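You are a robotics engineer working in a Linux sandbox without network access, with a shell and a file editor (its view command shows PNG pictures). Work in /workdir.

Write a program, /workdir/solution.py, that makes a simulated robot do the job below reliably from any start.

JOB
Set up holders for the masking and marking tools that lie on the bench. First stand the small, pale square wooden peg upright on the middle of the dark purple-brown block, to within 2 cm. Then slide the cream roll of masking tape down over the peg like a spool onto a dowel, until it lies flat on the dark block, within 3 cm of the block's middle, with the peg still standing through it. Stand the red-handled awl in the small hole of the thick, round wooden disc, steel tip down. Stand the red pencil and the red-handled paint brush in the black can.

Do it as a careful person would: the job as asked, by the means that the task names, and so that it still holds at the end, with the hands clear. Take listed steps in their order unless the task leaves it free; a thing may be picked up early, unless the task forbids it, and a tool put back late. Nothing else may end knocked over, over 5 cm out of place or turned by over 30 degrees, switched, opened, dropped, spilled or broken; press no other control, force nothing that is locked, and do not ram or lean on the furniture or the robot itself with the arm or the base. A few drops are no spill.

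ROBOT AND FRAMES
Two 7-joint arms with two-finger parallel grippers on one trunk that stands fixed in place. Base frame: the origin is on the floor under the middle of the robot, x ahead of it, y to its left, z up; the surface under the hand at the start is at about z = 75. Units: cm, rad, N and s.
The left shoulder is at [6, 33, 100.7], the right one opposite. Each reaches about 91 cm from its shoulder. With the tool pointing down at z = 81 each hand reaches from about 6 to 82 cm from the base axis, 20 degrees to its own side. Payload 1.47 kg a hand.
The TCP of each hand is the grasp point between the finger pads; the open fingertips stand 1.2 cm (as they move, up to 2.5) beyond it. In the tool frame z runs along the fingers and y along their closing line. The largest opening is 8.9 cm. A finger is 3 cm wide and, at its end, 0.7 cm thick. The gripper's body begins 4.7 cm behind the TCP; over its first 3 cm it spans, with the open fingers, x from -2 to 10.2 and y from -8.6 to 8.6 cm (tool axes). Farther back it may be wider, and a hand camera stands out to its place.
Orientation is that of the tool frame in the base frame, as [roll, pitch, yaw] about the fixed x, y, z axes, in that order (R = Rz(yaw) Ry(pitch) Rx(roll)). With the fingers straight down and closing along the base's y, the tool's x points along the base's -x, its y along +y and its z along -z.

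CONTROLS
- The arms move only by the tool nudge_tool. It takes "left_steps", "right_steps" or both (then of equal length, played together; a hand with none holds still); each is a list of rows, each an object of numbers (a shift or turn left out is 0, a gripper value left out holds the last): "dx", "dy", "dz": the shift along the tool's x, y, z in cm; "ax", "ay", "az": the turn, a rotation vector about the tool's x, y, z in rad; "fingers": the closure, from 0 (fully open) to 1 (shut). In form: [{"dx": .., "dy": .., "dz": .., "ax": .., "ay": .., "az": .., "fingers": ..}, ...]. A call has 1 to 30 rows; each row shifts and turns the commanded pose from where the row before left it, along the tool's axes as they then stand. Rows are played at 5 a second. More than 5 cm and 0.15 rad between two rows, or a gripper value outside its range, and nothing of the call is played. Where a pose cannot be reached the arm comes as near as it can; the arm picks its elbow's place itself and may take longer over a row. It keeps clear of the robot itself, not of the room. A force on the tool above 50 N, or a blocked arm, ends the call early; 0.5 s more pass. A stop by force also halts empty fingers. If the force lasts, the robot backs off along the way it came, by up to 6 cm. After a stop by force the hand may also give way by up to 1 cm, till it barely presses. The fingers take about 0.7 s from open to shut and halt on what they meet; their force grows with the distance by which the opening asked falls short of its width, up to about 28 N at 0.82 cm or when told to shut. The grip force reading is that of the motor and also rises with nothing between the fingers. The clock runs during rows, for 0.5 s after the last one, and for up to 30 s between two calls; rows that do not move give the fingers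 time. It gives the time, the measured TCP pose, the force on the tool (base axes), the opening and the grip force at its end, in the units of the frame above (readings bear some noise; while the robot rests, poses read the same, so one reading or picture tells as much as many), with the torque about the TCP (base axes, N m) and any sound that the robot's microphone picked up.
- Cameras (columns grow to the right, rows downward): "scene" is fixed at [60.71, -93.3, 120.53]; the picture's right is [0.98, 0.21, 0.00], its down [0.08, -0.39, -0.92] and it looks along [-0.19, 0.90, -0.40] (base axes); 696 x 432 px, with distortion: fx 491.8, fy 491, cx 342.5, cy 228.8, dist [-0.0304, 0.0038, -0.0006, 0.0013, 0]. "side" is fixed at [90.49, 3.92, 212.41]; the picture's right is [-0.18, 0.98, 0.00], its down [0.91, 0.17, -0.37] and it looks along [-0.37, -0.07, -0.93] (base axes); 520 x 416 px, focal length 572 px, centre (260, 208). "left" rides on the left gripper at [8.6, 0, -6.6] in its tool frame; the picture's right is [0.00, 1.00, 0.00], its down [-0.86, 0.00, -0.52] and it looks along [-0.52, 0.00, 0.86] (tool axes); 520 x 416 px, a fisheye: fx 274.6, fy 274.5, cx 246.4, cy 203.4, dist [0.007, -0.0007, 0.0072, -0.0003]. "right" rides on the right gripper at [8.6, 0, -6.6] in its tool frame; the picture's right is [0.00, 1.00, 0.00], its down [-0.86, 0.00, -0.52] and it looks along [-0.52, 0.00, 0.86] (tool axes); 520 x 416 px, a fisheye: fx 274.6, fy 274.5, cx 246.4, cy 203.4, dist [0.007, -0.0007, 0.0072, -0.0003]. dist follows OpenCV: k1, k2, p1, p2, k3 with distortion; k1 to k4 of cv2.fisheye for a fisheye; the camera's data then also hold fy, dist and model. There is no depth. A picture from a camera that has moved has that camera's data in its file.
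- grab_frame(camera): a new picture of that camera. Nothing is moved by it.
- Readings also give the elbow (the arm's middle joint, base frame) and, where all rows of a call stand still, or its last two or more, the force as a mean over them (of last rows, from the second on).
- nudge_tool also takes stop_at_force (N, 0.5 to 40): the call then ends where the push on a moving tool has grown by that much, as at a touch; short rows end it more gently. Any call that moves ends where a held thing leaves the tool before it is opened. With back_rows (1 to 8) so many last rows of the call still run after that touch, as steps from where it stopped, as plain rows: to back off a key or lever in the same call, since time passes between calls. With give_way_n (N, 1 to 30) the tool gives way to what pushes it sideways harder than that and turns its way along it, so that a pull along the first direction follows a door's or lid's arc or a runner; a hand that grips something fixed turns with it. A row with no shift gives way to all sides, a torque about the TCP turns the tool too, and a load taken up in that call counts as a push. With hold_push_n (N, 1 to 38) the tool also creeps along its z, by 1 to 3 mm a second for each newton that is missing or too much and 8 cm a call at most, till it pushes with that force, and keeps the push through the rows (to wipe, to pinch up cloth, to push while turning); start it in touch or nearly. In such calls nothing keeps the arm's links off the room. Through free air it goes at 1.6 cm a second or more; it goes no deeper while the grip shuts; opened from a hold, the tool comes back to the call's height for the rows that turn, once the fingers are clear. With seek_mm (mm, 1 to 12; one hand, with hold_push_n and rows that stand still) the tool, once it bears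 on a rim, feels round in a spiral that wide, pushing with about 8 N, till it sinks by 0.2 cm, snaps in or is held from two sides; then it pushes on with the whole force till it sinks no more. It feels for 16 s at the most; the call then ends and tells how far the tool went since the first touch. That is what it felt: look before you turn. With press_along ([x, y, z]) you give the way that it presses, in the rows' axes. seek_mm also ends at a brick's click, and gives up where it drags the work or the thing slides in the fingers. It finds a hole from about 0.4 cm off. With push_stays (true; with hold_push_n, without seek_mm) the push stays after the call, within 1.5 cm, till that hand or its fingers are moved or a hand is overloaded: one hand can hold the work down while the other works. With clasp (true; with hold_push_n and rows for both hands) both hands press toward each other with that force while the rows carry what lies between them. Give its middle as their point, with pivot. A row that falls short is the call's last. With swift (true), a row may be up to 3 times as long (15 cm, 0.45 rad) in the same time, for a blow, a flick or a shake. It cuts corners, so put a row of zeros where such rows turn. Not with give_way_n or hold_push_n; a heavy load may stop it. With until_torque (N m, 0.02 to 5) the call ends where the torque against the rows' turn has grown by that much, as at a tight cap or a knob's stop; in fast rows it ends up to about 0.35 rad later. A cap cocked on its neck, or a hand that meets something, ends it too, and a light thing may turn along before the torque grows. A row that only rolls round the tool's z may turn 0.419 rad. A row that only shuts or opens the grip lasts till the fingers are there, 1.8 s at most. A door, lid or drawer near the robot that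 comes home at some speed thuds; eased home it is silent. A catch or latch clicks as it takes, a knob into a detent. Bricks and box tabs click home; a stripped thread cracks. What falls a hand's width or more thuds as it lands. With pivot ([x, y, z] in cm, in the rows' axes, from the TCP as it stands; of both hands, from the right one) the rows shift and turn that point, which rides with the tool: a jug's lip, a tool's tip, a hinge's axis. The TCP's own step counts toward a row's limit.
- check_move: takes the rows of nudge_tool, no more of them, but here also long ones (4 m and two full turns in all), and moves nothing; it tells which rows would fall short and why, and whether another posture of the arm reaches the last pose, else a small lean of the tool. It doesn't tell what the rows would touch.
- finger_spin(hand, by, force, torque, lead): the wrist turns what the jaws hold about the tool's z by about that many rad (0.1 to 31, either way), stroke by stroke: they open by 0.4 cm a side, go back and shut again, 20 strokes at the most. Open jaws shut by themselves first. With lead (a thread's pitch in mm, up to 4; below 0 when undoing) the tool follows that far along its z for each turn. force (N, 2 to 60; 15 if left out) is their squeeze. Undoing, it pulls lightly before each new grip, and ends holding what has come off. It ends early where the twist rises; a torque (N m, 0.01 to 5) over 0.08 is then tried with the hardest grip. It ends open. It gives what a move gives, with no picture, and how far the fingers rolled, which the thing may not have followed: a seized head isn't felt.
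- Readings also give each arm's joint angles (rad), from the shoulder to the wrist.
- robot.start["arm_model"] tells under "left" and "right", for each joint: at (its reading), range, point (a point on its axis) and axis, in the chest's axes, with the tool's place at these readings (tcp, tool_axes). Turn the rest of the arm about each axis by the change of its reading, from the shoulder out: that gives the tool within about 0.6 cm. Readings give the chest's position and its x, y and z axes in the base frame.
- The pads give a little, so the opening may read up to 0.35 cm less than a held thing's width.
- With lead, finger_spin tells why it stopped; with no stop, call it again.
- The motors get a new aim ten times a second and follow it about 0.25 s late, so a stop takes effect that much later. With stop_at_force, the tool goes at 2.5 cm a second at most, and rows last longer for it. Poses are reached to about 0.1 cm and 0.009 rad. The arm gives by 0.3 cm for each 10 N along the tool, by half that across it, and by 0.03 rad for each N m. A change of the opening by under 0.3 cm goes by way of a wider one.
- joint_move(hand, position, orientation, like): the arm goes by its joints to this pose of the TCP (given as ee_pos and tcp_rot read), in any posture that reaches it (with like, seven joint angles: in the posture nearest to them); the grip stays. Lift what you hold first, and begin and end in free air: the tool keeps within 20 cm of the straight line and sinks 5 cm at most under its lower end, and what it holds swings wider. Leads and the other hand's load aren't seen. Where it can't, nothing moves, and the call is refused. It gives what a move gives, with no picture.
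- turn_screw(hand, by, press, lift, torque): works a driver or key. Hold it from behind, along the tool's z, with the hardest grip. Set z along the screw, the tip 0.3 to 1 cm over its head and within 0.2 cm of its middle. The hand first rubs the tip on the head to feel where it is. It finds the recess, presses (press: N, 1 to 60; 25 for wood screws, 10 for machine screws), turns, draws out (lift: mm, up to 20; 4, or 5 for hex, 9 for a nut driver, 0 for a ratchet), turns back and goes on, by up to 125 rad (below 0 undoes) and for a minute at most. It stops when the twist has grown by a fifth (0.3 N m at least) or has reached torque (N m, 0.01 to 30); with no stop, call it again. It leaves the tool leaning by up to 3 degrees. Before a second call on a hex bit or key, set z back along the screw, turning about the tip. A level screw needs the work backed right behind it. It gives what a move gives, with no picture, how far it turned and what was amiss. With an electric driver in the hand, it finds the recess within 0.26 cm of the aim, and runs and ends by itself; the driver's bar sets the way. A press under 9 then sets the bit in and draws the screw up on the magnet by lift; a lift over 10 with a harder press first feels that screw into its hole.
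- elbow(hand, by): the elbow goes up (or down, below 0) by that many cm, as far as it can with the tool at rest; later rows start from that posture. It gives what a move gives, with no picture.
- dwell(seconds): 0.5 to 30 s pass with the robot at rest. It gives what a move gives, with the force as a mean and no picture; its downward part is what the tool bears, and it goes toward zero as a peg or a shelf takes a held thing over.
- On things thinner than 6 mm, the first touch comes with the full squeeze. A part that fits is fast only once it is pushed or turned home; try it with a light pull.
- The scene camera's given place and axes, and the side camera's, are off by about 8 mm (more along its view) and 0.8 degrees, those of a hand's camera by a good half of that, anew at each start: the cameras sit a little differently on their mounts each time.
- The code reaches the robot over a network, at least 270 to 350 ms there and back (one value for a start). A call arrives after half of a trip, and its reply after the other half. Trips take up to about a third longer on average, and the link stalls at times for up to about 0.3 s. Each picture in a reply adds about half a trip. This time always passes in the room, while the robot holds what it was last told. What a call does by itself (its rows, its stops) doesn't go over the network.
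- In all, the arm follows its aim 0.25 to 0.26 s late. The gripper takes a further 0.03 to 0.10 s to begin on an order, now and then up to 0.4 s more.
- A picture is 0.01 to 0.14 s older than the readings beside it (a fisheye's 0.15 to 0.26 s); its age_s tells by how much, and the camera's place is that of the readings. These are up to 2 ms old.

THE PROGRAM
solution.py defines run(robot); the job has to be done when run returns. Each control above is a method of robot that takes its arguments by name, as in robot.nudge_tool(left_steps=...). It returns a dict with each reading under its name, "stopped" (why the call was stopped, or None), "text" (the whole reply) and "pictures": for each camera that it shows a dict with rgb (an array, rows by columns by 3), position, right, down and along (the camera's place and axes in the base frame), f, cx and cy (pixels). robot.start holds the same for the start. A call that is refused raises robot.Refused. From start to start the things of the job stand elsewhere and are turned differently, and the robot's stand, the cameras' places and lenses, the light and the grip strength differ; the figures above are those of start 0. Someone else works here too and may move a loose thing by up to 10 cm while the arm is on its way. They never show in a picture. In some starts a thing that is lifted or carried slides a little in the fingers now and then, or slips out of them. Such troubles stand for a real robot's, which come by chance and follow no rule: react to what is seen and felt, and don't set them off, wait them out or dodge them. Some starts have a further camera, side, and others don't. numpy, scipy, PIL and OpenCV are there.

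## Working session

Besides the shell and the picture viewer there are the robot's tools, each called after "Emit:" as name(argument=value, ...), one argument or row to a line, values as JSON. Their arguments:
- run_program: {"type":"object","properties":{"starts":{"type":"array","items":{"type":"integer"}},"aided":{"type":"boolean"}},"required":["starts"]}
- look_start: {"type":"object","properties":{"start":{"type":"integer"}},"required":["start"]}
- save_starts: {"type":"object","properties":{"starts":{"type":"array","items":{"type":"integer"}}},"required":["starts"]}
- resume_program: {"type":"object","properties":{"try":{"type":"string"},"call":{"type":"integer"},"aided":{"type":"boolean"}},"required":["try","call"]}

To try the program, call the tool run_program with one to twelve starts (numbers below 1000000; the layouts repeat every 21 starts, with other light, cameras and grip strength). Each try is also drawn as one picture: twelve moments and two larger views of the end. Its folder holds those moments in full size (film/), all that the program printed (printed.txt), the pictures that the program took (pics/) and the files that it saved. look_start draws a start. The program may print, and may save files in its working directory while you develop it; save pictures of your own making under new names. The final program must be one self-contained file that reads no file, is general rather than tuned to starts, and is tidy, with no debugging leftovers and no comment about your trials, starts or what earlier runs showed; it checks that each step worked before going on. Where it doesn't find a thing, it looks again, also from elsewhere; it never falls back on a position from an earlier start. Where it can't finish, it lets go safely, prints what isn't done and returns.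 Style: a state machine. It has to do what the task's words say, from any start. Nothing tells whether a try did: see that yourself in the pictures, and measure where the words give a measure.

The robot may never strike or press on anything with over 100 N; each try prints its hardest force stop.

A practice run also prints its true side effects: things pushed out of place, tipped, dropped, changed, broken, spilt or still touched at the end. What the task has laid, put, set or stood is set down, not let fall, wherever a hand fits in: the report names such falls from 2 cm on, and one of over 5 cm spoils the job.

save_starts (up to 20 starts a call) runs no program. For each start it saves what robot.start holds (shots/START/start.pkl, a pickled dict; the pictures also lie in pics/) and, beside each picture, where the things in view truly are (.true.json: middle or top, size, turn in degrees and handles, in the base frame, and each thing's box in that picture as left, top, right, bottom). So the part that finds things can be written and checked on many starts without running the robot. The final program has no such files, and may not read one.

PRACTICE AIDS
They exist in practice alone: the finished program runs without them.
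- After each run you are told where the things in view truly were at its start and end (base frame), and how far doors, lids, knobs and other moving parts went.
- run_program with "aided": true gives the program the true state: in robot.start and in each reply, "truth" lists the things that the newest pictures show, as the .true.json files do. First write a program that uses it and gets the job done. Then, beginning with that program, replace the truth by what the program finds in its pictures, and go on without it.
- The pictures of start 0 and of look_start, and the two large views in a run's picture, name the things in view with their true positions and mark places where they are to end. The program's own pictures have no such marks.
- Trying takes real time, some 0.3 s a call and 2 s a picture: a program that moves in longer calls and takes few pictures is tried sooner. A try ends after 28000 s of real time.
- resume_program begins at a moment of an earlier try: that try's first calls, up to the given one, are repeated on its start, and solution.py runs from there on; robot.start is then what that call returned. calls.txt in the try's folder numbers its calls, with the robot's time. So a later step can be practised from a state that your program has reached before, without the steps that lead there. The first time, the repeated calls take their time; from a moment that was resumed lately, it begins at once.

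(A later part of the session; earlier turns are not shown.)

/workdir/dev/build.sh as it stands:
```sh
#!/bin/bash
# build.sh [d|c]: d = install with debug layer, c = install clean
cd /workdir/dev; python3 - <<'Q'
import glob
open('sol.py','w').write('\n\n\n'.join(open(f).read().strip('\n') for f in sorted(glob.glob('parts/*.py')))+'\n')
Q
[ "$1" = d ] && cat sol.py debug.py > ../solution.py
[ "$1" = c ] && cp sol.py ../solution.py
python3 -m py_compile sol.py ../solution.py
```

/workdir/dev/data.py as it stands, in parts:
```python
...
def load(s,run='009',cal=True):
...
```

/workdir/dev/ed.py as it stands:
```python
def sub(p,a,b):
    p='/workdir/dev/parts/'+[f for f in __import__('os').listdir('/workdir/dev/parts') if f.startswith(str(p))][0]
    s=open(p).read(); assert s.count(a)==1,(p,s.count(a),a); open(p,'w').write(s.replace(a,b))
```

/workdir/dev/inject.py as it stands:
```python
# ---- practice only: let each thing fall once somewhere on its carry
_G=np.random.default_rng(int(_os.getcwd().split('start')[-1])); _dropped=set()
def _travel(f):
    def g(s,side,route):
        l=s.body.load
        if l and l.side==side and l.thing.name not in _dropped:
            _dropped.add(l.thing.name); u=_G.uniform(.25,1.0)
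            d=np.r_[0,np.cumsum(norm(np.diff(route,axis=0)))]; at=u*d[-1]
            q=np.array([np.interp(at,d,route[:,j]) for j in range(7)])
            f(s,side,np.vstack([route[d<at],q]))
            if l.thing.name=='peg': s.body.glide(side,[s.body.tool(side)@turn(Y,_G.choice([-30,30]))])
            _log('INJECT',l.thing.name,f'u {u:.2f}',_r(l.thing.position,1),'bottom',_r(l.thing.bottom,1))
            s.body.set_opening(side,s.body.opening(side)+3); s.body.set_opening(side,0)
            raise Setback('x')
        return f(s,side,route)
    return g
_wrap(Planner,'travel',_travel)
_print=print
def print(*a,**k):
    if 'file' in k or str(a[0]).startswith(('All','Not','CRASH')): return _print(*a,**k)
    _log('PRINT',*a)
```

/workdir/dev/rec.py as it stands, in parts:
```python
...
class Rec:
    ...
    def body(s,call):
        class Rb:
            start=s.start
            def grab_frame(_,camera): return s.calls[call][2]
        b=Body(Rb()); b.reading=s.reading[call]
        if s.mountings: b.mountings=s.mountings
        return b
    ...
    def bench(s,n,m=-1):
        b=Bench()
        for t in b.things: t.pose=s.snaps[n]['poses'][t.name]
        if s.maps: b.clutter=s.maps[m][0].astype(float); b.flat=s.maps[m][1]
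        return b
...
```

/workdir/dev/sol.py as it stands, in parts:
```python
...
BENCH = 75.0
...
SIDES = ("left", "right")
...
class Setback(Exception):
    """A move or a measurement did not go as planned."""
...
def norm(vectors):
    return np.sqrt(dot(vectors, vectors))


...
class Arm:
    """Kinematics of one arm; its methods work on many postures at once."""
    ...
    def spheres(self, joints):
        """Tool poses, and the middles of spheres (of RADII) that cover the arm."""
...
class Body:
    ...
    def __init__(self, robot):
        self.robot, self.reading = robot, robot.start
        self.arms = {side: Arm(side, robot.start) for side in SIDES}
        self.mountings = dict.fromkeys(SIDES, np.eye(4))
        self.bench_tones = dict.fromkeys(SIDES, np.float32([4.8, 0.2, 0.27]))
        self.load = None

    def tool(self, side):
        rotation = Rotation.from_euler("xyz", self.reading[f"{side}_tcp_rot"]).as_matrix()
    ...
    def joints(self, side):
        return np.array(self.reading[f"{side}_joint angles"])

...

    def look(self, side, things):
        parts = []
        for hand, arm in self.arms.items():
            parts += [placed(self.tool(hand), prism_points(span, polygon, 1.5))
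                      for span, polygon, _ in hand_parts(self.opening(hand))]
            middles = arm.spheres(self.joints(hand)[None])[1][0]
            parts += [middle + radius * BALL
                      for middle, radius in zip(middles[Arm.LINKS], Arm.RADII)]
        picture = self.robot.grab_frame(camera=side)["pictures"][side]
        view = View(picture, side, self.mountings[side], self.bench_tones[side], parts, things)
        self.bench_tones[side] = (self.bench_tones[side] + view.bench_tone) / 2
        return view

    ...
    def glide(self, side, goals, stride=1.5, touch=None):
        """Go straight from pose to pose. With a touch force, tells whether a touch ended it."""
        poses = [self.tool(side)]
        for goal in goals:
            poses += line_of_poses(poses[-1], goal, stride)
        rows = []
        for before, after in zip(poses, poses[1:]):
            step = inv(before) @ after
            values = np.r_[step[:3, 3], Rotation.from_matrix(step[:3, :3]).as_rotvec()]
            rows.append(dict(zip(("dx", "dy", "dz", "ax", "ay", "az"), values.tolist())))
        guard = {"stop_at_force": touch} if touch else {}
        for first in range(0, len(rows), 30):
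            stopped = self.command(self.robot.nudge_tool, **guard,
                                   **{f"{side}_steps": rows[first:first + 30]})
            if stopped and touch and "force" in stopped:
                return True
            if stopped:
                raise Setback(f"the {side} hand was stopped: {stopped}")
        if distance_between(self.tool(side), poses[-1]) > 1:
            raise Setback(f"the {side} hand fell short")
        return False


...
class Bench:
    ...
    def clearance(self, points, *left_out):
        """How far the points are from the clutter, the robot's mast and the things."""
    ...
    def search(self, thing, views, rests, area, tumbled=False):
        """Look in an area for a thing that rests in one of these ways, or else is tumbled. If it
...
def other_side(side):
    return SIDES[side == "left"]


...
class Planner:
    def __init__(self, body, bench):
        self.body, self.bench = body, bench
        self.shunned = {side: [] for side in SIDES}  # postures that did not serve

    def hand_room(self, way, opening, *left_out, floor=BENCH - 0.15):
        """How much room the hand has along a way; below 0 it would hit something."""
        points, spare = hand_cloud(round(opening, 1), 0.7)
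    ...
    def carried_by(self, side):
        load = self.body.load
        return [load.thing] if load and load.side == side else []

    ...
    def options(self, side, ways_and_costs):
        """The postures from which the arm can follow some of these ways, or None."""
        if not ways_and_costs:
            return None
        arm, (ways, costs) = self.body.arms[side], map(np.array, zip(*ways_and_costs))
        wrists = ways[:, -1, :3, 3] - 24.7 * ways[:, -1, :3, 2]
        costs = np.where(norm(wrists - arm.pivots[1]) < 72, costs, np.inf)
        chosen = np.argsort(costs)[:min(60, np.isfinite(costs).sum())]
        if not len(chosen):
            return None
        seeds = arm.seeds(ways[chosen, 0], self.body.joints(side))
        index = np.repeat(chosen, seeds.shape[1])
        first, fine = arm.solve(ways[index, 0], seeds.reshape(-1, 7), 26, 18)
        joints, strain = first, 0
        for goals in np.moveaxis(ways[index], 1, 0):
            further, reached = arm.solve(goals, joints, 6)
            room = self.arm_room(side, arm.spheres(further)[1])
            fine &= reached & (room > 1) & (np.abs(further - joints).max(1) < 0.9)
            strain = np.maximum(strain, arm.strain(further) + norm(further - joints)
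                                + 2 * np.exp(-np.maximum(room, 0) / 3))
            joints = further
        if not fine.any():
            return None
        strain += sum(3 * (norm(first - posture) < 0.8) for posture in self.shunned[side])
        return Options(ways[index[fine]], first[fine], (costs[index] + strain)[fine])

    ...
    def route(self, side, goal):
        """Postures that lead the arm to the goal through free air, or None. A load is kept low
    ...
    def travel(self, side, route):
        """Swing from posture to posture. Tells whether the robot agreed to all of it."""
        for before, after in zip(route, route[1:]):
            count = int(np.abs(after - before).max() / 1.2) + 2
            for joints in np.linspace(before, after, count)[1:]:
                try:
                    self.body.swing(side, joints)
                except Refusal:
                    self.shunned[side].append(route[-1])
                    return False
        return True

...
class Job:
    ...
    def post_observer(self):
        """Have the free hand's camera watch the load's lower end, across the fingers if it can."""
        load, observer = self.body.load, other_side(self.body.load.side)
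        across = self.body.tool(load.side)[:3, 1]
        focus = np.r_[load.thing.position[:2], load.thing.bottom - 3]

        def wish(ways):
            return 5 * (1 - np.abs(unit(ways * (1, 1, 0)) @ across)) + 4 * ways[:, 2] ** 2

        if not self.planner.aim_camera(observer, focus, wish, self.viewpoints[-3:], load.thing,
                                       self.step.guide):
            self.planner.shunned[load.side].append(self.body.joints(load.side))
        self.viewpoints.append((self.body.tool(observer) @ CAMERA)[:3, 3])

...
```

```bash
cd /workdir/dev; cat > t_gap2.py <<'Q'
from rec import *
import re,os
np.set_printoptions(precision=1,suppress=True,linewidth=160)
from collections import Counter
why=Counter()
for d in sorted(glob.glob('/workdir/runs/01[1236]_start*')):
    if not os.path.exists(d+'/rec.pkl'): continue
    try: R=Rec(d.split('/')[-1])
    except Exception as e: print(d,e); continue
    arms={h:Arm(h,R.start) for h in SIDES}
    best=(99,);bestall=(99,)
    for n,(name,k,r) in R.calls.items():
        if name=='grab_frame': continue
        h=k.get('hand') or ('left' if 'left_steps' in k else 'right'); o=other_side(h)
        a=arms[h].spheres(np.array(r[h+'_joint angles'])[None])[1][0]; b=arms[o].spheres(np.array(r[o+'_joint angles'])[None])[1][0]
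        g=cdist(a,b)-Arm.RADII[:,None]-Arm.RADII
        s=g[Arm.FOREARM,:3]; best=min(best,(round(s.min(),1),n,h))
        bestall=min(bestall,(round(g.min(),1),n,h,tuple(int(v) for v in np.unravel_index(g.argmin(),g.shape))))
        m=re.search(r'out of reach.*',r['text'])
        if m: print('   ',d[-12:],n,h,'gap',g.min().round(1),np.unravel_index(g.argmin(),g.shape),m.group(0)[45:170])
    print(d[-12:],int(d.split('start')[1])%21,'shoulder',best,'any',bestall,flush=True)
Q
python3 t_gap2.py 2>&1 | sed 's/np.float64//g;s/np.int64//g' | awk '/shoulder/{split($4,a,/[(),]+/); if (a[2]+0<12 || $0 ~ /any \(\([0-4]\./) print; next} {print}' | head -70
```

```text
011_start212 2 shoulder ((25.4), 104, 'left') any ((4.4), 61, 'left', (15, 16))
011_start213 3 shoulder ((20.8), 202, 'left') any ((4.8), 63, 'left', (15, 16))
011_start214 4 shoulder ((22.1), 101, 'left') any ((1.5), 167, 'right', (12, 16))
011_start215 5 shoulder ((19.6), 182, 'left') any ((3.1), 236, 'right', (15, 16))
011_start216 6 shoulder ((44.5), 72, 'right') any ((4.0), 75, 'left', (15, 16))
011_start217 7 shoulder ((14.2), 239, 'left') any ((2.7), 207, 'right', (16, 16))
011_start218 8 shoulder ((12.2), 119, 'left') any ((3.6), 204, 'right', (15, 16))
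011_start219 9 shoulder ((26.5), 74, 'right') any ((3.8), 57, 'left', (15, 16))
011_start220 10 shoulder ((19.5), 56, 'right') any ((3.2), 275, 'right', (16, 16))
011_start221 11 shoulder ((23.8), 99, 'left') any ((3.9), 62, 'right', (15, 16))
012_start210 0 shoulder ((21.4), 152, 'right') any ((3.7), 270, 'right', (15, 16))
012_start216 6 shoulder ((33.4), 225, 'right') any ((3.6), 86, 'left', (15, 16))
012_start221 11 shoulder ((23.9), 217, 'left') any ((4.3), 80, 'right', (16, 16))
012_start222 12 shoulder ((20.4), 78, 'right') any ((3.4), 193, 'right', (15, 16))
012_start223 13 shoulder ((22.2), 301, 'left') any ((4.4), 175, 'left', (16, 17))
012_start224 14 shoulder ((26.5), 70, 'left') any ((3.9), 278, 'right', (14, 16))
012_start225 15 shoulder ((13.9), 190, 'left') any ((4.4), 83, 'right', (16, 16))
012_start226 16 shoulder ((27.1), 94, 'left') any ((3.5), 51, 'right', (16, 15))
012_start227 17 shoulder ((32.9), 101, 'left') any ((4.3), 210, 'right', (15, 16))
012_start228 18 shoulder ((4.2), 194, 'left') any ((2.6), 130, 'right', (15, 16))
012_start229 19 shoulder ((16.9), 55, 'right') any ((4.3), 158, 'right', (15, 16))
012_start230 20 shoulder ((12.6), 57, 'right') any ((4.1), 149, 'left', (17, 16))
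013_start300 6 shoulder ((34.0), 165, 'left') any ((4.4), 97, 'left', (16, 16))
013_start303 9 shoulder ((26.4), 74, 'right') any ((3.7), 56, 'left', (15, 16))
013_start304 10 shoulder ((19.9), 56, 'right') any ((3.2), 189, 'right', (15, 16))
013_start305 11 shoulder ((23.9), 234, 'left') any ((4.5), 134, 'right', (16, 15))
013_start307 13 shoulder ((21.9), 206, 'left') any ((4.4), 123, 'right', (15, 16))
013_start308 14 shoulder ((25.8), 98, 'left') any ((3.6), 161, 'right', (14, 16))
013_start309 15 shoulder ((14.3), 222, 'left') any ((4.0), 108, 'right', (16, 15))
013_start310 16 shoulder ((27.5), 99, 'left') any ((3.9), 177, 'right', (12, 16))
016_start400 1 shoulder ((23.6), 99, 'left') any ((3.7), 164, 'right', (14, 16))
016_start402 3 shoulder ((21.9), 92, 'right') any ((4.9), 183, 'right', (15, 16))
016_start403 4 shoulder ((22.2), 56, 'right') any ((3.4), 127, 'right', (15, 16))
016_start404 5 shoulder ((20.1), 135, 'left') any ((4.7), 218, 'right', (15, 16))
016_start405 6 shoulder ((33.7), 165, 'right') any ((3.2), 157, 'right', (12, 16))
016_start406 7 shoulder ((26.8), 105, 'left') any ((4.5), 243, 'right', (8, 16))
016_start408 9 shoulder ((24.6), 57, 'right') any ((3.8), 64, 'left', (17, 16))
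016_start409 10 shoulder ((19.8), 56, 'right') any ((3.4), 183, 'right', (15, 16))
016_start410 11 shoulder ((24.1), 181, 'left') any ((2.8), 281, 'right', (15, 16))
016_start411 12 shoulder ((20.2), 73, 'right') any ((3.6), 176, 'right', (15, 16))
```

```bash
cd /workdir/dev; P=2 timeout 280 python3 mock.py 0 228 2>&1 | cut -c1-200; PYTHONPATH=. python3 - <<'Q'
from ed import sub
sub(70, '''        """How much room the arm has from the bench, from what stands there and from itself."""
        forearm, radii = spheres[:, Arm.FOREARM], Arm.RADII
        room = np.minimum(self.bench.clearance(forearm, *self.carried_by(side)),
                          forearm[..., 2] - BENCH)
''', '''        """How much room the arm has from the bench, from what stands there, from the other
        shoulder and from itself."""
        forearm, radii = spheres[:, Arm.FOREARM], Arm.RADII
        shoulder = self.body.arms[other_side(side)].pivots[1]
        room = np.min([self.bench.clearance(forearm, *self.carried_by(side)),
                       forearm[..., 2] - BENCH, norm(forearm - shoulder) - SHOULDER_BERTH], 0)
''')
sub(70, '''TRAVEL = 0.35  # the cost of a radian of joint travel
''', '''TRAVEL = 0.35  # the cost of a radian of joint travel
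SHOULDER_BERTH = 12.5  # how far a forearm keeps from the middle of the other shoulder
''')
Q
bash build.sh; P=2 timeout 280 python3 mock.py 0 228 2>&1 | cut -c1-200
```

```text
#### 228 0
  stand the peg on the b left  hold 0.6 cost  2.4 room 4.4 t 2 obs True d27 el30 across 0.94 t2 | room 3.6
  slide the tape over th left  hold 0.0 cost  3.9 room 3.8 t 6 obs True d40 el30 across 1.00 t1 | room 0.9
  stand the awl in the d right hold 2.8 cost  4.9 room 2.7 t 2 obs True d27 el30 across 1.00 t3 | room 2.8
  stand the pencil in th right hold 1.8 cost  6.8 room 3.2 t 13 obs True d40 el30 across 0.41 t1 | room 1.3
  stand the brush in the left  hold 4.8 cost 12.8 room 6.2 t 12 obs False d40 el37 across 0.91 t5 | room 1.3
All done.
 time 83 travel 54 moves 63 joint room 0.35
#### 228 0
  stand the peg on the b left  hold 0.6 cost  2.4 room 4.4 t 2 obs True d27 el30 across 0.94 t1 | room 3.6
  slide the tape over th left  hold 0.0 cost  3.9 room 3.8 t 5 obs True d40 el30 across 1.00 t1 | room 0.9
  stand the awl in the d right hold 2.8 cost  4.9 room 2.7 t 2 obs True d27 el30 across 1.00 t3 | room 2.8
  stand the pencil in th right hold 1.8 cost  6.8 room 3.2 t 15 obs True d40 el30 across 0.41 t1 | room 1.3
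  stand the brush in the left  hold 7.0 cost 14.8 room 3.7 t 8 obs True d27 el30 across 0.99 t1 | room 1.3
All done.
 time 70 travel 54 moves 64 joint room 0.35
```

```bash
cd /workdir/dev; grep -n "shunned" parts/*.py debug.py inject.py mock.py; PYTHONPATH=. python3 - <<'Q'
from ed import sub
sub(70, '''        self.shunned = {side: [] for side in SIDES}  # postures that did not serve
''', '')
sub(70, '''        strain += sum(3 * (norm(first - posture) < 0.8) for posture in self.shunned[side])
''', '''        strain += sum(3 * (norm(first - posture) < 0.8) for posture in self.body.shunned[side])
''')
sub(70, '''self.shunned[side].append(route[-1])''', '''self.body.shunned[side].append(route[-1])''')
sub(90, '''self.planner.shunned[load.side].append(self.body.joints(load.side))''', '''self.body.shun_posture(load.side)''')
sub(30, '''        self.load = None

    def tool(self, side):''', '''        self.shunned = {side: [] for side in SIDES}  # postures that did not serve
        self.load = None

    def tool(self, side):''')
sub(30, '''    def look(self, side, things):
        parts = []''', '''    def shun_posture(self, side):
        self.shunned[side].append(self.joints(side))

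    def look(self, side, things):
        parts = []''')
sub(30, '''            raise Setback(f"the {side} hand fell short")''', '''            self.shun_posture(side)
            raise Setback(f"the {side} hand fell short")''')
Q
bash build.sh; grep -n "shun" sol.py; P=2 timeout 560 python3 mock.py 1,2,3,4 228 230 2>&1 | cut -c1-150
```

```text
parts/70_planner.py:60:        self.shunned = {side: [] for side in SIDES}  # postures that did not serve
parts/70_planner.py:135:        strain += sum(3 * (norm(first - posture) < 0.8) for posture in self.shunned[side])
parts/70_planner.py:251:                    self.shunned[side].append(route[-1])
parts/90_job.py:290:            self.planner.shunned[load.side].append(self.body.joints(load.side))
462:        self.shunned = {side: [] for side in SIDES}  # postures that did not serve
478:    def shun_posture(self, side):
479:        self.shunned[side].append(self.joints(side))
540:            self.shun_posture(side)
1257:        strain += sum(3 * (norm(first - posture) < 0.8) for posture in self.body.shunned[side])
1373:                    self.body.shunned[side].append(route[-1])
2005:            self.body.shun_posture(load.side)
#### 228 1
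  stand the peg on the b left  hold 4.6 cost  7.4 room 4.5 t 1 obs True d27 el30 across 0.97 t1 | room 3.4
  slide the tape over th right hold 0.0 cost  5.5 room 4.4 t 3 obs True d33 el30 across 0.97 t1 | room 0.9
  stand the awl in the d left  hold 1.3 cost  4.6 room 4.4 t 2 obs True d27 el30 across 0.97 t1 | room 2.3
  stand the pencil in th right hold 0.8 cost  5.6 room 2.6 t 6 obs True d27 el30 across 0.93 t1 | room 1.4
  stand the brush in the left  hold 5.3 cost 12.3 room 6.5 t 7 obs True d27 el30 across 0.99 t1 | room 1.4
All done.
 time 48 travel 63 moves 68 joint room 0.36
#### 230 1
  stand the peg on the b right hold 4.6 cost  7.8 room 1.8 t 1 obs True d27 el30 across 0.87 t1 | room 4.1
  slide the tape over th left  hold 0.0 cost  5.7 room 12.5 t 3 obs True d27 el30 across 0.88 t1 | room 0.9
  stand the awl in the d right hold 0.8 cost  4.5 room 1.6 t 3 obs True d40 el60 across 0.97 t1 | room 6.0
  stand the pencil in th right hold 0.8 cost  5.4 room 1.8 t 4 obs True d27 el30 across 0.95 t1 | room 1.4
  stand the brush in the right hold 0.8 cost  8.5 room 13.0 t 7 obs True d27 el30 across 0.90 t1 | room 1.4
All done.
 time 45 travel 57 moves 63 joint room 0.30
#### 228 2
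  stand the peg on the b left  hold 0.6 cost  2.3 room 3.1 t 1 obs True d33 el30 across 0.91 t1 | room 3.7
  slide the tape over th right hold 0.0 cost  5.4 room 4.6 t 3 obs True d27 el30 across 0.92 t1 | room 0.9
  stand the awl in the d left  hold 2.8 cost  5.4 room 2.5 t 1 obs True d27 el30 across 0.98 t1 | room 2.8
  stand the pencil in th right hold 1.3 cost  5.3 room 5.3 t 9 obs True d27 el30 across 0.99 t2 | room 1.7
  stand the brush in the left  hold 5.3 cost 13.9 room 2.0 t 10 obs True d27 el30 across 0.95 t1 | room 1.4
All done.
 time 52 travel 60 moves 65 joint room 0.32
#### 230 2
  stand the peg on the b right hold 0.6 cost  2.8 room 4.8 t 2 obs True d27 el30 across 1.00 t1 | room 3.7
  slide the tape over th left  hold 0.0 cost  5.9 room 12.5 t 3 obs True d27 el30 across 0.95 t1 | room 0.9
  stand the awl in the d right hold 3.6 cost  6.2 room 2.7 t 1 obs True d50 el60 across 0.97 t1 | room 2.8
  stand the pencil in th right hold 1.8 cost  7.3 room 1.4 t 4 obs True d33 el30 across 0.93 t1 | room 1.3
  stand the brush in the right hold 0.8 cost  9.0 room 5.3 t 8 obs True d27 el30 across 0.99 t1 | room 1.0
All done.
 time 43 travel 60 moves 65 joint room 0.30
#### 228 3
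  stand the peg on the b right hold 3.8 cost  7.0 room 4.5 t 1 obs True d27 el30 across 0.87 t1 | room 3.8
  slide the tape over th left  hold 0.0 cost  5.1 room 2.5 t 3 obs True d40 el30 across 1.00 t1 | room 0.9
  stand the awl in the d right hold 0.8 cost  2.8 room 3.1 t 1 obs True d50 el30 across 0.57 t1 | room 5.4
  stand the pencil in th right hold 3.8 cost  7.7 room 5.4 t 8 obs True d27 el30 across 0.98 t1 | room 1.2
  stand the brush in the left  hold 5.3 cost 12.2 room 5.1 t 8 obs True d27 el30 across 0.95 t1 | room 1.4
All done.
 time 46 travel 50 moves 55 joint room 0.43
#### 230 3
  stand the peg on the b right hold 3.8 cost  6.1 room 9.0 t 1 obs True d27 el30 across 0.97 t1 | room 4.1
  slide the tape over th left  hold 0.0 cost  5.3 room 12.5 t 3 obs True d33 el30 across 0.97 t1 | room 0.9
  stand the awl in the d right hold 0.8 cost  4.1 room 2.2 t 1 obs True d40 el60 across 0.97 t1 | room 3.5
  stand the pencil in th right hold 0.8 cost  6.6 room 1.0 t 5 obs True d27 el30 across 0.93 t1 | room 1.4
  stand the brush in the right hold 1.3 cost  7.9 room 9.5 t 9 obs True d27 el30 across 0.99 t1 | room 1.3
All done.
 time 47 travel 58 moves 60 joint room 0.30
#### 228 4
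  stand the peg on the b left  hold 0.6 cost  2.5 room 4.7 t 1 obs True d27 el30 across 0.98 t1 | room 3.5
  slide the tape over th right hold 0.0 cost  3.9 room 3.1 t 4 obs True d33 el30 across 0.99 t1 | room 0.9
  stand the awl in the d left  hold 0.8 cost  3.7 room 3.4 t 4 obs True d27 el30 across 0.87 t1 | room 2.4
  stand the pencil in th right hold 1.8 cost  6.6 room 1.4 t 2 obs True d40 el30 across 0.59 t1 | room 1.3
  stand the brush in the left  hold 7.0 cost 15.4 room 4.4 t 12 obs True d27 el30 across 0.87 t5 | room 0.9
All done.
 time 64 travel 55 moves 66 joint room 0.48
#### 230 4
  stand the peg on the b right hold 0.6 cost  2.3 room 7.4 t 1 obs True d27 el30 across 0.87 t1 | room 3.7
  slide the tape over th left  hold 0.0 cost  5.7 room 12.5 t 4 obs True d27 el30 across 0.88 t1 | room 0.9
  stand the awl in the d left  hold 0.8 cost  2.9 room 3.8 t 1 obs True d27 el30 across 0.94 t1 | room 6.0
  stand the pencil in th right hold 0.8 cost  5.4 room 2.2 t 5 obs True d33 el30 across 0.74 t1 | room 1.4
  stand the brush in the right hold 0.8 cost  8.7 room 4.5 t 7 obs True d27 el30 across 1.00 t1 | room 0.8
All done.
 time 48 travel 52 moves 59 joint room 0.30
```

```bash
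cd /workdir/dev; bash build.sh c; rm -rf parts_020; cp -r parts parts_020; cp sol.py solution_020.py; cd ..; awk 'length>100' solution.py | wc -l; md5sum solution.py; diff dev/solution_017.py solution.py
```

```text
0
e532d1150156565e275806de6189d7f0  solution.py
461a462
>         self.shunned = {side: [] for side in SIDES}  # postures that did not serve
476a478,480
>     def shun_posture(self, side):
>         self.shunned[side].append(self.joints(side))
> 
535a540
>             self.shun_posture(side)
1121a1127
> SHOULDER_BERTH = 12.5  # how far a forearm keeps from the middle of the other shoulder
1177d1182
<         self.shunned = {side: [] for side in SIDES}  # postures that did not serve
1193c1198,1199
<         """How much room the arm has from the bench, from what stands there and from itself."""
---
>         """How much room the arm has from the bench, from what stands there, from the other
>         shoulder and from itself."""
1195,1196c1201,1203
<         room = np.minimum(self.bench.clearance(forearm, *self.carried_by(side)),
<                           forearm[..., 2] - BENCH)
---
>         shoulder = self.body.arms[other_side(side)].pivots[1]
>         room = np.min([self.bench.clearance(forearm, *self.carried_by(side)),
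>                        forearm[..., 2] - BENCH, norm(forearm - shoulder) - SHOULDER_BERTH], 0)
1250c1257
<         strain += sum(3 * (norm(first - posture) < 0.8) for posture in self.shunned[side])
---
>         strain += sum(3 * (norm(first - posture) < 0.8) for posture in self.body.shunned[side])
1366c1373
<                     self.shunned[side].append(route[-1])
---
>                     self.body.shunned[side].append(route[-1])
1998c2005
<             self.planner.shunned[load.side].append(self.body.joints(load.side))
---
>             self.body.shun_posture(load.side)
```

Emit:
run_program(
  starts=[522,543,564,585,600,601,602,603,604,605,607,608],
  aided=false,
)

```text
start 522: the program ran to its end; ended at 504 s after 219 calls; force stops 0; side effects: none; picture: runs/020_start522/film.png
truly, at the start (base frame, cm): upright wood block middle [49.8, 4.3, 78.9], turned 120.0 degrees; dark wood block middle [26.7, 0.0, 77.2], turned -86.0 degrees; masking tape middle [51.7, 20.6, 76.2], turned -88.0 degrees; red-handled awl middle [42.5, -2.0, 75.4], turned -90.0 degrees; bored round plinth middle [30.8, -14.6, 77.3], turned 103.0 degrees; pencil middle [47.8, -45.4, 75.4], turned -78.0 degrees; black can middle [43.1, -27.8, 81.0], turned -10.0 degrees; paint brush middle [25.7, -37.5, 75.7], turned -86.0 degrees; pale torso blank middle [71.4, 5.9, 78.2], turned 96.0 degrees
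truly, at the end (base frame, cm): upright wood block middle [26.5, 0.2, 83.4], turned 135.0 degrees; dark wood block middle [26.7, 0.0, 77.2], turned -86.0 degrees; masking tape middle [27.2, -0.3, 80.7], turned -118.0 degrees; red-handled awl middle [30.7, -14.7, 84.1], turned -75.0 degrees; bored round plinth middle [30.9, -14.3, 77.3], turned 103.0 degrees; pencil middle [42.8, -29.7, 83.1], turned -96.0 degrees; black can middle [43.1, -27.8, 81.0], turned -10.0 degrees; paint brush middle [46.3, -27.6, 84.1], turned 166.0 degrees; wax cake middle [54.0, 51.0, 75.9], turned -90.0 degrees; wax tin lid middle [55.0, 38.0, 78.8], turned -90.0 degrees; wax tin middle [55.0, 38.0, 77.0], turned -90.0 degrees; kitchen scale tare button middle [57.4, -66.5, 76.9], slid to -0.0 (shut 0.0, open 0.2)
truly, parts that move: kitchen scale tare button slides from 0 (shut) to 2 (open) mm: -0 at the start, -0 to -0 on the way, -0 at the end
stand the peg on the block: done
slide the tape over the peg: done
stand the awl in the disc: done
stand the pencil in the can: done
stand the brush in the can: done
slide the tape over the peg: done
stand the awl in the disc: done
All done.

start 543: the program ran to its end; ended at 506 s after 222 calls; force stops 0; side effects: none; picture: runs/020_start543/film.png
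truly, at the start (base frame, cm): upright wood block middle [49.8, 4.3, 78.9], turned 120.0 degrees; dark wood block middle [26.7, 0.0, 77.2], turned -86.0 degrees; masking tape middle [51.7, 20.6, 76.2], turned -88.0 degrees; red-handled awl middle [42.5, -2.0, 75.4], turned -90.0 degrees; bored round plinth middle [30.8, -14.6, 77.3], turned 103.0 degrees; pencil middle [47.8, -45.4, 75.4], turned -78.0 degrees; black can middle [43.1, -27.8, 81.0], turned -10.0 degrees; paint brush middle [25.7, -37.5, 75.7], turned -86.0 degrees; pale torso blank middle [71.4, 5.9, 78.2], turned 96.0 degrees
truly, at the end (base frame, cm): upright wood block middle [26.8, 0.0, 83.4], turned 149.0 degrees; dark wood block middle [26.7, 0.0, 77.2], turned -86.0 degrees; masking tape middle [27.5, -0.2, 80.7], turned -99.0 degrees; red-handled awl middle [30.9, -14.3, 84.1], turned -72.0 degrees; bored round plinth middle [30.7, -14.3, 77.3], turned 103.0 degrees; pencil middle [45.0, -29.3, 82.9], turned -106.0 degrees; black can middle [43.1, -27.8, 81.0], turned -11.0 degrees; paint brush middle [44.1, -28.1, 83.0], turned 159.0 degrees; wax tin lid middle [55.0, 38.0, 78.8], turned -90.0 degrees; wax tin middle [55.0, 38.0, 77.0], turned -90.0 degrees; kitchen scale tare button middle [57.4, -66.5, 76.9], slid to -0.0 (shut 0.0, open 0.2)
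truly, parts that move: kitchen scale tare button slides from 0 (shut) to 2 (open) mm: -0 at the start, -0 to -0 on the way, -0 at the end
stand the peg on the block: done
slide the tape over the peg: done
stand the awl in the disc: done
stand the pencil in the can: done
LOWER: the brush stopped 11.3 cm over its place
stand the brush in the can: done
slide the tape over the peg: done
stand the awl in the disc: done
All done.

start 564: the program ran to its end; ended at 498 s after 217 calls; force stops 0; side effects: none; picture: runs/020_start564/film.png
truly, at the start (base frame, cm): upright wood block middle [49.8, 4.3, 78.9], turned 120.0 degrees; dark wood block middle [26.7, 0.0, 77.2], turned -86.0 degrees; masking tape middle [51.7, 20.6, 76.2], turned -88.0 degrees; red-handled awl middle [42.5, -2.0, 75.4], turned -90.0 degrees; bored round plinth middle [30.8, -14.6, 77.3], turned 103.0 degrees; pencil middle [47.8, -45.4, 75.4], turned -78.0 degrees; black can middle [43.1, -27.8, 81.0], turned -10.0 degrees; paint brush middle [25.7, -37.5, 75.7], turned -86.0 degrees
truly, at the end (base frame, cm): upright wood block middle [26.6, 0.0, 83.4], turned 151.0 degrees; dark wood block middle [26.7, 0.0, 77.2], turned -86.0 degrees; masking tape middle [27.3, -0.2, 80.7], turned -101.0 degrees; red-handled awl middle [30.1, -14.5, 84.0], turned -77.0 degrees; bored round plinth middle [30.9, -14.6, 77.3], turned 103.0 degrees; pencil middle [41.1, -28.8, 82.9], turned -88.0 degrees; black can middle [43.1, -27.8, 81.0], turned -10.0 degrees; paint brush middle [42.1, -26.9, 83.0], turned -23.0 degrees; wax cake middle [54.0, 51.0, 75.9], turned -90.0 degrees; wax tin lid middle [55.0, 38.0, 78.8], turned -90.0 degrees; wax tin middle [55.0, 38.0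, 77.0], turned -90.0 degrees; kitchen scale tare button middle [57.4, -66.5, 76.9], slid to -0.0 (shut 0.0, open 0.2)
truly, parts that move: kitchen scale tare button slides from 0 (shut) to 2 (open) mm: -0 at the start, -0 to -0 on the way, -0 at the end
stand the peg on the block: done
slide the tape over the peg: done
stand the awl in the disc: done
stand the pencil in the can: done
stand the brush in the can: done
slide the tape over the peg: done
stand the awl in the disc: done
All done.

start 585: the program ran to its end; ended at 589 s after 247 calls; force stops 0; side effects: none; picture: runs/020_start585/film.png
truly, at the start (base frame, cm): upright wood block middle [49.8, 4.3, 78.9], turned 120.0 degrees; dark wood block middle [26.7, 0.0, 77.2], turned -86.0 degrees; masking tape middle [51.7, 20.6, 76.2], turned -88.0 degrees; red-handled awl middle [42.5, -2.0, 75.4], turned -90.0 degrees; bored round plinth middle [30.8, -14.6, 77.3], turned 103.0 degrees; pencil middle [47.8, -45.4, 75.4], turned -78.0 degrees; black can middle [43.1, -27.8, 81.0], turned -10.0 degrees; paint brush middle [25.7, -37.5, 75.7], turned -86.0 degrees; pale torso blank middle [71.4, 5.9, 78.2], turned 96.0 degrees
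truly, at the end (base frame, cm): upright wood block middle [26.4, 0.2, 83.4], turned 135.0 degrees; dark wood block middle [26.7, 0.0, 77.2], turned -86.0 degrees; masking tape middle [27.1, -0.4, 80.7], turned -116.0 degrees; red-handled awl middle [30.3, -15.1, 84.0], turned -75.0 degrees; bored round plinth middle [30.8, -14.6, 77.3], turned 103.0 degrees; pencil middle [43.1, -29.8, 83.2], turned -93.0 degrees; black can middle [43.1, -27.8, 81.0], turned -10.0 degrees; paint brush middle [46.3, -29.1, 84.2], turned 158.0 degrees; wax cake middle [54.0, 51.0, 75.9], turned -90.0 degrees; wax tin lid middle [55.0, 38.0, 78.8], turned -90.0 degrees; wax tin middle [55.0, 38.0, 77.0], turned -90.0 degrees; kitchen scale tare button middle [57.4, -66.5, 76.9], slid to -0.0 (shut 0.0, open 0.2)
truly, parts that move: kitchen scale tare button slides from 0 (shut) to 2 (open) mm: -0 at the start, -0 to -0 on the way, -0 at the end
stand the peg on the block: done
GRASP: the left hand was stopped: stopped in row 1 (left hand): the held thing left the tool; the commanded pose is now the measured one
stand the peg on the block: done
slide the tape over the peg: done
stand the awl in the disc: done
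stand the pencil in the can: done
stand the brush in the can: done
slide the tape over the peg: done
stand the awl in the disc: done
All done.

start 600: the program ran to its end; ended at 625 s after 251 calls; force stops 0; side effects: none; picture: runs/020_start600/film.png
truly, at the start (base frame, cm): upright wood block middle [61.8, 19.9, 78.9], turned -147.0 degrees; dark wood block middle [51.4, 8.9, 77.2], turned 160.0 degrees; masking tape middle [41.3, 30.4, 76.2], turned 61.0 degrees; red-handled awl middle [42.5, -2.0, 75.4], turned -90.0 degrees; bored round plinth middle [29.4, -33.8, 77.3], turned 45.0 degrees; pencil middle [53.5, -29.2, 75.4], turned -8.0 degrees; black can middle [56.3, -16.2, 81.0], turned -98.0 degrees; paint brush middle [47.2, -41.6, 75.7], turned 48.0 degrees
truly, at the end (base frame, cm): upright wood block middle [51.4, 8.9, 83.4], turned -165.0 degrees; dark wood block middle [51.4, 8.9, 77.2], turned 160.0 degrees; masking tape middle [51.5, 7.9, 80.7], turned 28.0 degrees; red-handled awl middle [29.2, -33.9, 84.1], turned -32.0 degrees; bored round plinth middle [29.4, -33.8, 77.3], turned 45.0 degrees; pencil middle [55.8, -14.1, 83.3], turned 99.0 degrees; black can middle [56.3, -16.2, 81.0], turned -98.0 degrees; paint brush middle [59.3, -16.8, 84.0], turned -177.0 degrees; wax cake middle [54.0, 51.0, 75.9], turned -90.0 degrees; wax tin lid middle [55.0, 38.0, 78.8], turned -90.0 degrees; wax tin middle [55.0, 38.0, 77.0], turned -90.0 degrees
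truly, parts that move: kitchen scale tare button slides from 0 (shut) to 2 (open) mm: -0 at the start, -0 to -0 on the way, -0 at the end
stand the peg on the block: done
slide the tape over the peg: done
stand the awl in the disc: done
stand the pencil in the can: done
CARRY: the right arm did not arrive: stopped (right hand): the held thing left the tool; the commanded pose is now the measured one
stand the pencil in the can: done
stand the brush in the can: done
slide the tape over the peg: done
stand the awl in the disc: done
All done.

start 601: the program ran to its end; ended at 484 s after 211 calls; force stops 0; side effects: none; picture: runs/020_start601/film.png
truly, at the start (base frame, cm): upright wood block middle [38.4, 10.6, 78.9], turned 111.0 degrees; dark wood block middle [25.9, 5.9, 77.2], turned 20.0 degrees; masking tape middle [38.2, 31.7, 76.2], turned -54.0 degrees; red-handled awl middle [42.5, -2.0, 75.4], turned -90.0 degrees; bored round plinth middle [27.2, -20.6, 77.3], turned -167.0 degrees; pencil middle [71.4, -7.8, 75.4], turned 179.0 degrees; black can middle [46.1, -15.3, 81.0], turned -78.0 degrees; paint brush middle [46.1, -39.0, 75.7], turned 6.0 degrees
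truly, at the end (base frame, cm): upright wood block middle [25.9, 6.0, 83.4], turned 90.0 degrees; dark wood block middle [25.9, 5.9, 77.2], turned 20.0 degrees; masking tape middle [26.2, 5.3, 80.7], turned -20.0 degrees; red-handled awl middle [27.4, -20.8, 84.1], turned -29.0 degrees; bored round plinth middle [27.2, -20.6, 77.3], turned -167.0 degrees; pencil middle [44.2, -14.4, 83.2], turned 150.0 degrees; black can middle [46.1, -15.3, 81.0], turned -78.0 degrees; paint brush middle [45.6, -17.5, 84.2], turned 73.0 degrees; wax cake middle [54.0, 51.0, 75.9], turned -90.0 degrees; wax tin lid middle [55.0, 38.0, 78.8], turned -90.0 degrees; wax tin middle [55.0, 38.0, 77.0], turned -90.0 degrees; kitchen scale tare button middle [57.4, -66.5, 76.9], slid to -0.0 (shut 0.0, open 0.2)
truly, parts that move: kitchen scale tare button slides from 0 (shut) to 2 (open) mm: -0 at the start, -0 to -0 on the way, -0 at the end
stand the peg on the block: done
slide the tape over the peg: done
stand the awl in the disc: done
stand the pencil in the can: done
stand the brush in the can: done
slide the tape over the peg: done
stand the awl in the disc: done
All done.

start 602: the program ran to its end; ended at 516 s after 219 calls; force stops 0; side effects: none; picture: runs/020_start602/film.png
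truly, at the start (base frame, cm): upright wood block middle [71.5, 30.3, 78.9], turned -89.0 degrees; dark wood block middle [36.4, 5.3, 77.2], turned 40.0 degrees; masking tape middle [60.7, 13.6, 76.2], turned 69.0 degrees; red-handled awl middle [52.5, -2.0, 75.4], turned -90.0 degrees; bored round plinth middle [38.0, -19.9, 77.3], turned 4.0 degrees; pencil middle [63.5, -34.6, 75.4], turned 36.0 degrees; black can middle [60.9, -10.7, 81.0], turned 3.0 degrees; paint brush middle [53.1, -50.9, 75.7], turned 14.0 degrees; wax cake middle [64.0, 51.0, 75.9], turned -90.0 degrees
truly, at the end (base frame, cm): upright wood block middle [36.4, 5.3, 83.4], turned -135.0 degrees; dark wood block middle [36.4, 5.3, 77.2], turned 40.0 degrees; masking tape middle [37.1, 5.0, 80.7], turned 12.0 degrees; red-handled awl middle [37.2, -20.0, 84.0], turned -120.0 degrees; bored round plinth middle [38.0, -19.9, 77.3], turned 4.0 degrees; pencil middle [61.0, -11.5, 82.4], turned 106.0 degrees; black can middle [60.9, -10.7, 81.0], turned 3.0 degrees; paint brush middle [57.4, -9.9, 84.2], turned -11.0 degrees
truly, parts that move: kitchen scale tare button slides from 0 (shut) to 2 (open) mm: -0 at the start, -0 to -0 on the way, -0 at the end
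stand the peg on the block: done
slide the tape over the peg: done
stand the awl in the disc: done
stand the pencil in the can: done
stand the brush in the can: done
slide the tape over the peg: done
stand the awl in the disc: done
All done.

start 603: the program ran to its end; ended at 500 s after 211 calls; force stops 0; side effects: none; picture: runs/020_start603/film.png
truly, at the start (base frame, cm): upright wood block middle [51.9, 32.8, 78.9], turned -171.0 degrees; dark wood block middle [31.9, 7.6, 77.2], turned 28.0 degrees; masking tape middle [35.9, 30.8, 76.2], turned 112.0 degrees; red-handled awl middle [47.5, 3.0, 75.4], turned -90.0 degrees; bored round plinth middle [32.1, -10.3, 77.3], turned -86.0 degrees; pencil middle [73.0, -20.1, 75.4], turned -23.0 degrees; black can middle [51.4, -5.5, 81.0], turned 102.0 degrees; paint brush middle [46.9, -24.3, 75.7], turned -36.0 degrees
truly, at the end (base frame, cm): upright wood block middle [32.0, 7.7, 83.4], turned 150.0 degrees; dark wood block middle [31.9, 7.6, 77.2], turned 28.0 degrees; masking tape middle [32.7, 7.5, 80.7], turned 85.0 degrees; red-handled awl middle [32.4, -10.1, 84.1], turned -164.0 degrees; bored round plinth middle [32.1, -10.3, 77.3], turned -86.0 degrees; pencil middle [51.3, -4.8, 82.5], turned -74.0 degrees; black can middle [51.4, -5.5, 81.0], turned 102.0 degrees; paint brush middle [53.6, -4.0, 84.2], turned -131.0 degrees; wax tin lid middle [60.0, 43.0, 78.8], turned -90.0 degrees; wax cake middle [59.0, 56.0, 75.9], turned -90.0 degrees; wax tin middle [60.0, 43.0, 77.0], turned -90.0 degrees
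truly, parts that move: kitchen scale tare button slides from 0 (shut) to 2 (open) mm: -0 at the start, -0 to -0 on the way, -0 at the end
stand the peg on the block: done
slide the tape over the peg: done
stand the awl in the disc: done
stand the pencil in the can: done
stand the brush in the can: done
slide the tape over the peg: done
stand the awl in the disc: done
All done.

start 604: the program ran to its end; ended at 523 s after 231 calls; force stops 0; side effects: none; picture: runs/020_start604/film.png
truly, at the start (base frame, cm): upright wood block middle [60.5, 29.6, 78.9], turned -14.0 degrees; dark wood block middle [36.7, 7.7, 77.2], turned -119.0 degrees; masking tape middle [46.0, 26.1, 76.2], turned -164.0 degrees; red-handled awl middle [52.5, -2.0, 75.4], turned -90.0 degrees; bored round plinth middle [41.1, -31.3, 77.3], turned -29.0 degrees; pencil middle [69.1, -26.0, 75.4], turned 94.0 degrees; black can middle [58.3, -18.4, 81.0], turned 2.0 degrees; paint brush middle [56.9, -35.3, 75.7], turned 46.0 degrees
truly, at the end (base frame, cm): upright wood block middle [36.6, 7.6, 83.4], turned -44.0 degrees; dark wood block middle [36.7, 7.7, 77.2], turned -119.0 degrees; masking tape middle [36.8, 7.0, 80.7], turned 149.0 degrees; red-handled awl middle [40.5, -30.8, 84.0], turned -134.0 degrees; bored round plinth middle [41.1, -31.3, 77.3], turned -29.0 degrees; pencil middle [58.3, -19.2, 82.5], turned 115.0 degrees; black can middle [58.3, -18.4, 81.0], turned 2.0 degrees; paint brush middle [60.5, -18.3, 84.2], turned -12.0 degrees
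truly, parts that move: kitchen scale tare button slides from 0 (shut) to 2 (open) mm: -0 at the start, -0 to -0 on the way, -0 at the end
stand the peg on the block: done
slide the tape over the peg: done
stand the awl in the disc: done
stand the pencil in the can: done
stand the brush in the can: done
slide the tape over the peg: done
stand the awl in the disc: done
All done.

start 605: the program ran to its end; ended at 759 s after 299 calls; force stops 0; side effects: none; picture: runs/020_start605/film.png
truly, at the start (base frame, cm): upright wood block middle [70.1, 12.5, 78.9], turned 98.0 degrees; dark wood block middle [44.6, 5.8, 77.2], turned -177.0 degrees; masking tape middle [48.6, 30.2, 76.2], turned 43.0 degrees; red-handled awl middle [52.5, -7.0, 75.4], turned -90.0 degrees; bored round plinth middle [36.5, -24.5, 77.3], turned -159.0 degrees; pencil middle [52.4, -45.4, 75.4], turned 161.0 degrees; black can middle [56.0, -27.1, 81.0], turned 168.0 degrees; paint brush middle [46.8, -55.5, 75.7], turned -19.0 degrees; wax cake middle [64.0, 46.0, 75.9], turned -90.0 degrees; wax tin lid middle [65.0, 33.0, 78.8], turned -90.0 degrees; wax tin middle [65.0, 33.0, 77.0], turned -90.0 degrees
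truly, at the end (base frame, cm): upright wood block middle [44.6, 5.7, 83.4], turned 77.0 degrees; dark wood block middle [44.6, 5.8, 77.2], turned -177.0 degrees; masking tape middle [44.6, 5.0, 80.7], turned 62.0 degrees; red-handled awl middle [36.4, -25.3, 84.0], turned -19.0 degrees; bored round plinth middle [36.5, -24.5, 77.3], turned -159.0 degrees; pencil middle [55.6, -26.5, 82.4], turned -63.0 degrees; black can middle [56.0, -27.1, 81.0], turned 168.0 degrees; paint brush middle [54.0, -28.9, 84.2], turned 48.0 degrees
truly, parts that move: kitchen scale tare button slides from 0 (shut) to 2 (open) mm: -0 at the start, -0 to -0 on the way, -0 at the end
stand the peg on the block: done
slide the tape over the peg: done
GRASP: the right hand was stopped: stopped in row 2 (right hand): the held thing left the tool; the commanded pose is now the measured one
GRASP: the right hand was stopped: stopped in row 8 (right hand): the held thing left the tool; the commanded pose is now the measured one
stand the awl in the disc: done
stand the pencil in the can: done
GRASP: the right hand was stopped: stopped in row 1 (right hand): the held thing left the tool; the commanded pose is now the measured one
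stand the pencil in the can: done
stand the brush in the can: done
slide the tape over the peg: done
stand the awl in the disc: done
All done.

start 607: the program ran to its end; ended at 802 s after 327 calls; force stops 0; side effects: none; picture: runs/020_start607/film.png
truly, at the start (base frame, cm): upright wood block middle [36.8, 1.3, 78.9], turned 36.0 degrees; dark wood block middle [29.7, 16.1, 77.2], turned -104.0 degrees; masking tape middle [40.0, 39.5, 76.2], turned -106.0 degrees; red-handled awl middle [42.5, -7.0, 75.4], turned -90.0 degrees; bored round plinth middle [30.2, -30.3, 77.3], turned 166.0 degrees; pencil middle [53.3, -27.8, 75.4], turned -138.0 degrees; black can middle [56.2, -13.3, 81.0], turned -89.0 degrees; paint brush middle [32.5, -51.5, 75.7], turned 175.0 degrees
truly, at the end (base frame, cm): upright wood block middle [29.7, 16.1, 83.4], turned 59.0 degrees; dark wood block middle [29.7, 16.1, 77.2], turned -104.0 degrees; masking tape middle [29.4, 15.3, 80.7], turned -89.0 degrees; red-handled awl middle [30.0, -29.9, 84.1], turned 156.0 degrees; bored round plinth middle [30.2, -30.3, 77.3], turned 166.0 degrees; pencil middle [58.5, -14.2, 83.2], turned -67.0 degrees; black can middle [56.2, -13.3, 81.0], turned -89.0 degrees; paint brush middle [57.3, -13.4, 83.0], turned 166.0 degrees; wax cake middle [54.0, 46.0, 75.9], turned -90.0 degrees; wax tin lid middle [55.0, 33.0, 78.8], turned -90.0 degrees
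truly, parts that move: kitchen scale tare button slides from 0 (shut) to 2 (open) mm: -0 at the start, -0 to -0 on the way, -0 at the end
stand the peg on the block: done
slide the tape over the peg: done
APPROACH: the awl is not where it was
CARRY: the left arm did not arrive: stopped (left hand): the held thing left the tool; the commanded pose is now the measured one
There seems to be no way to stand the awl in the disc.
GRASP: the right hand was stopped: stopped in row 1 (right hand): the held thing left the tool; the commanded pose is now the measured one
stand the awl in the disc: done
stand the pencil in the can: done
stand the brush in the can: done
slide the tape over the peg: done
stand the awl in the disc: done
All done.

start 608: the program ran to its end; ended at 484 s after 210 calls; force stops 0; side effects: none; picture: runs/020_start608/film.png
truly, at the start (base frame, cm): upright wood block middle [44.9, 23.6, 78.9], turned -121.0 degrees; dark wood block middle [25.3, 18.1, 77.2], turned -70.0 degrees; masking tape middle [27.8, 49.2, 76.2], turned -141.0 degrees; red-handled awl middle [42.5, 3.0, 75.4], turned -90.0 degrees; bored round plinth middle [25.8, -9.5, 77.3], turned 101.0 degrees; pencil middle [59.5, -30.2, 75.4], turned -89.0 degrees; black can middle [51.9, -5.8, 81.0], turned -111.0 degrees; paint brush middle [44.9, -44.1, 75.7], turned 90.0 degrees; wax tin lid middle [55.0, 43.0, 78.8], turned -90.0 degrees
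truly, at the end (base frame, cm): upright wood block middle [25.3, 18.0, 83.4], turned -105.0 degrees; dark wood block middle [25.3, 18.1, 77.2], turned -70.0 degrees; masking tape middle [26.1, 18.0, 80.7], turned 160.0 degrees; red-handled awl middle [25.6, -9.9, 84.1], turned -35.0 degrees; bored round plinth middle [25.8, -9.5, 77.3], turned 101.0 degrees; pencil middle [53.9, -4.6, 82.8], turned -81.0 degrees; black can middle [51.9, -5.8, 81.0], turned -111.0 degrees; paint brush middle [53.1, -5.7, 83.0], turned -157.0 degrees; wax tin lid middle [55.0, 43.0, 78.8], turned -90.0 degrees; wax cake middle [54.0, 56.0, 75.9], turned -90.0 degrees; wax tin middle [55.0, 43.0, 77.0], turned -90.0 degrees; kitchen scale tare button middle [57.4, -61.5, 76.9], slid to -0.0 (shut 0.0, open 0.2)
truly, parts that move: kitchen scale tare button slides from 0 (shut) to 2 (open) mm: -0 at the start, -0 to -0 on the way, -0 at the end
stand the peg on the block: done
slide the tape over the peg: done
stand the awl in the disc: done
stand the pencil in the can: done
stand the brush in the can: done
slide the tape over the peg: done
stand the awl in the disc: done
All done.
```

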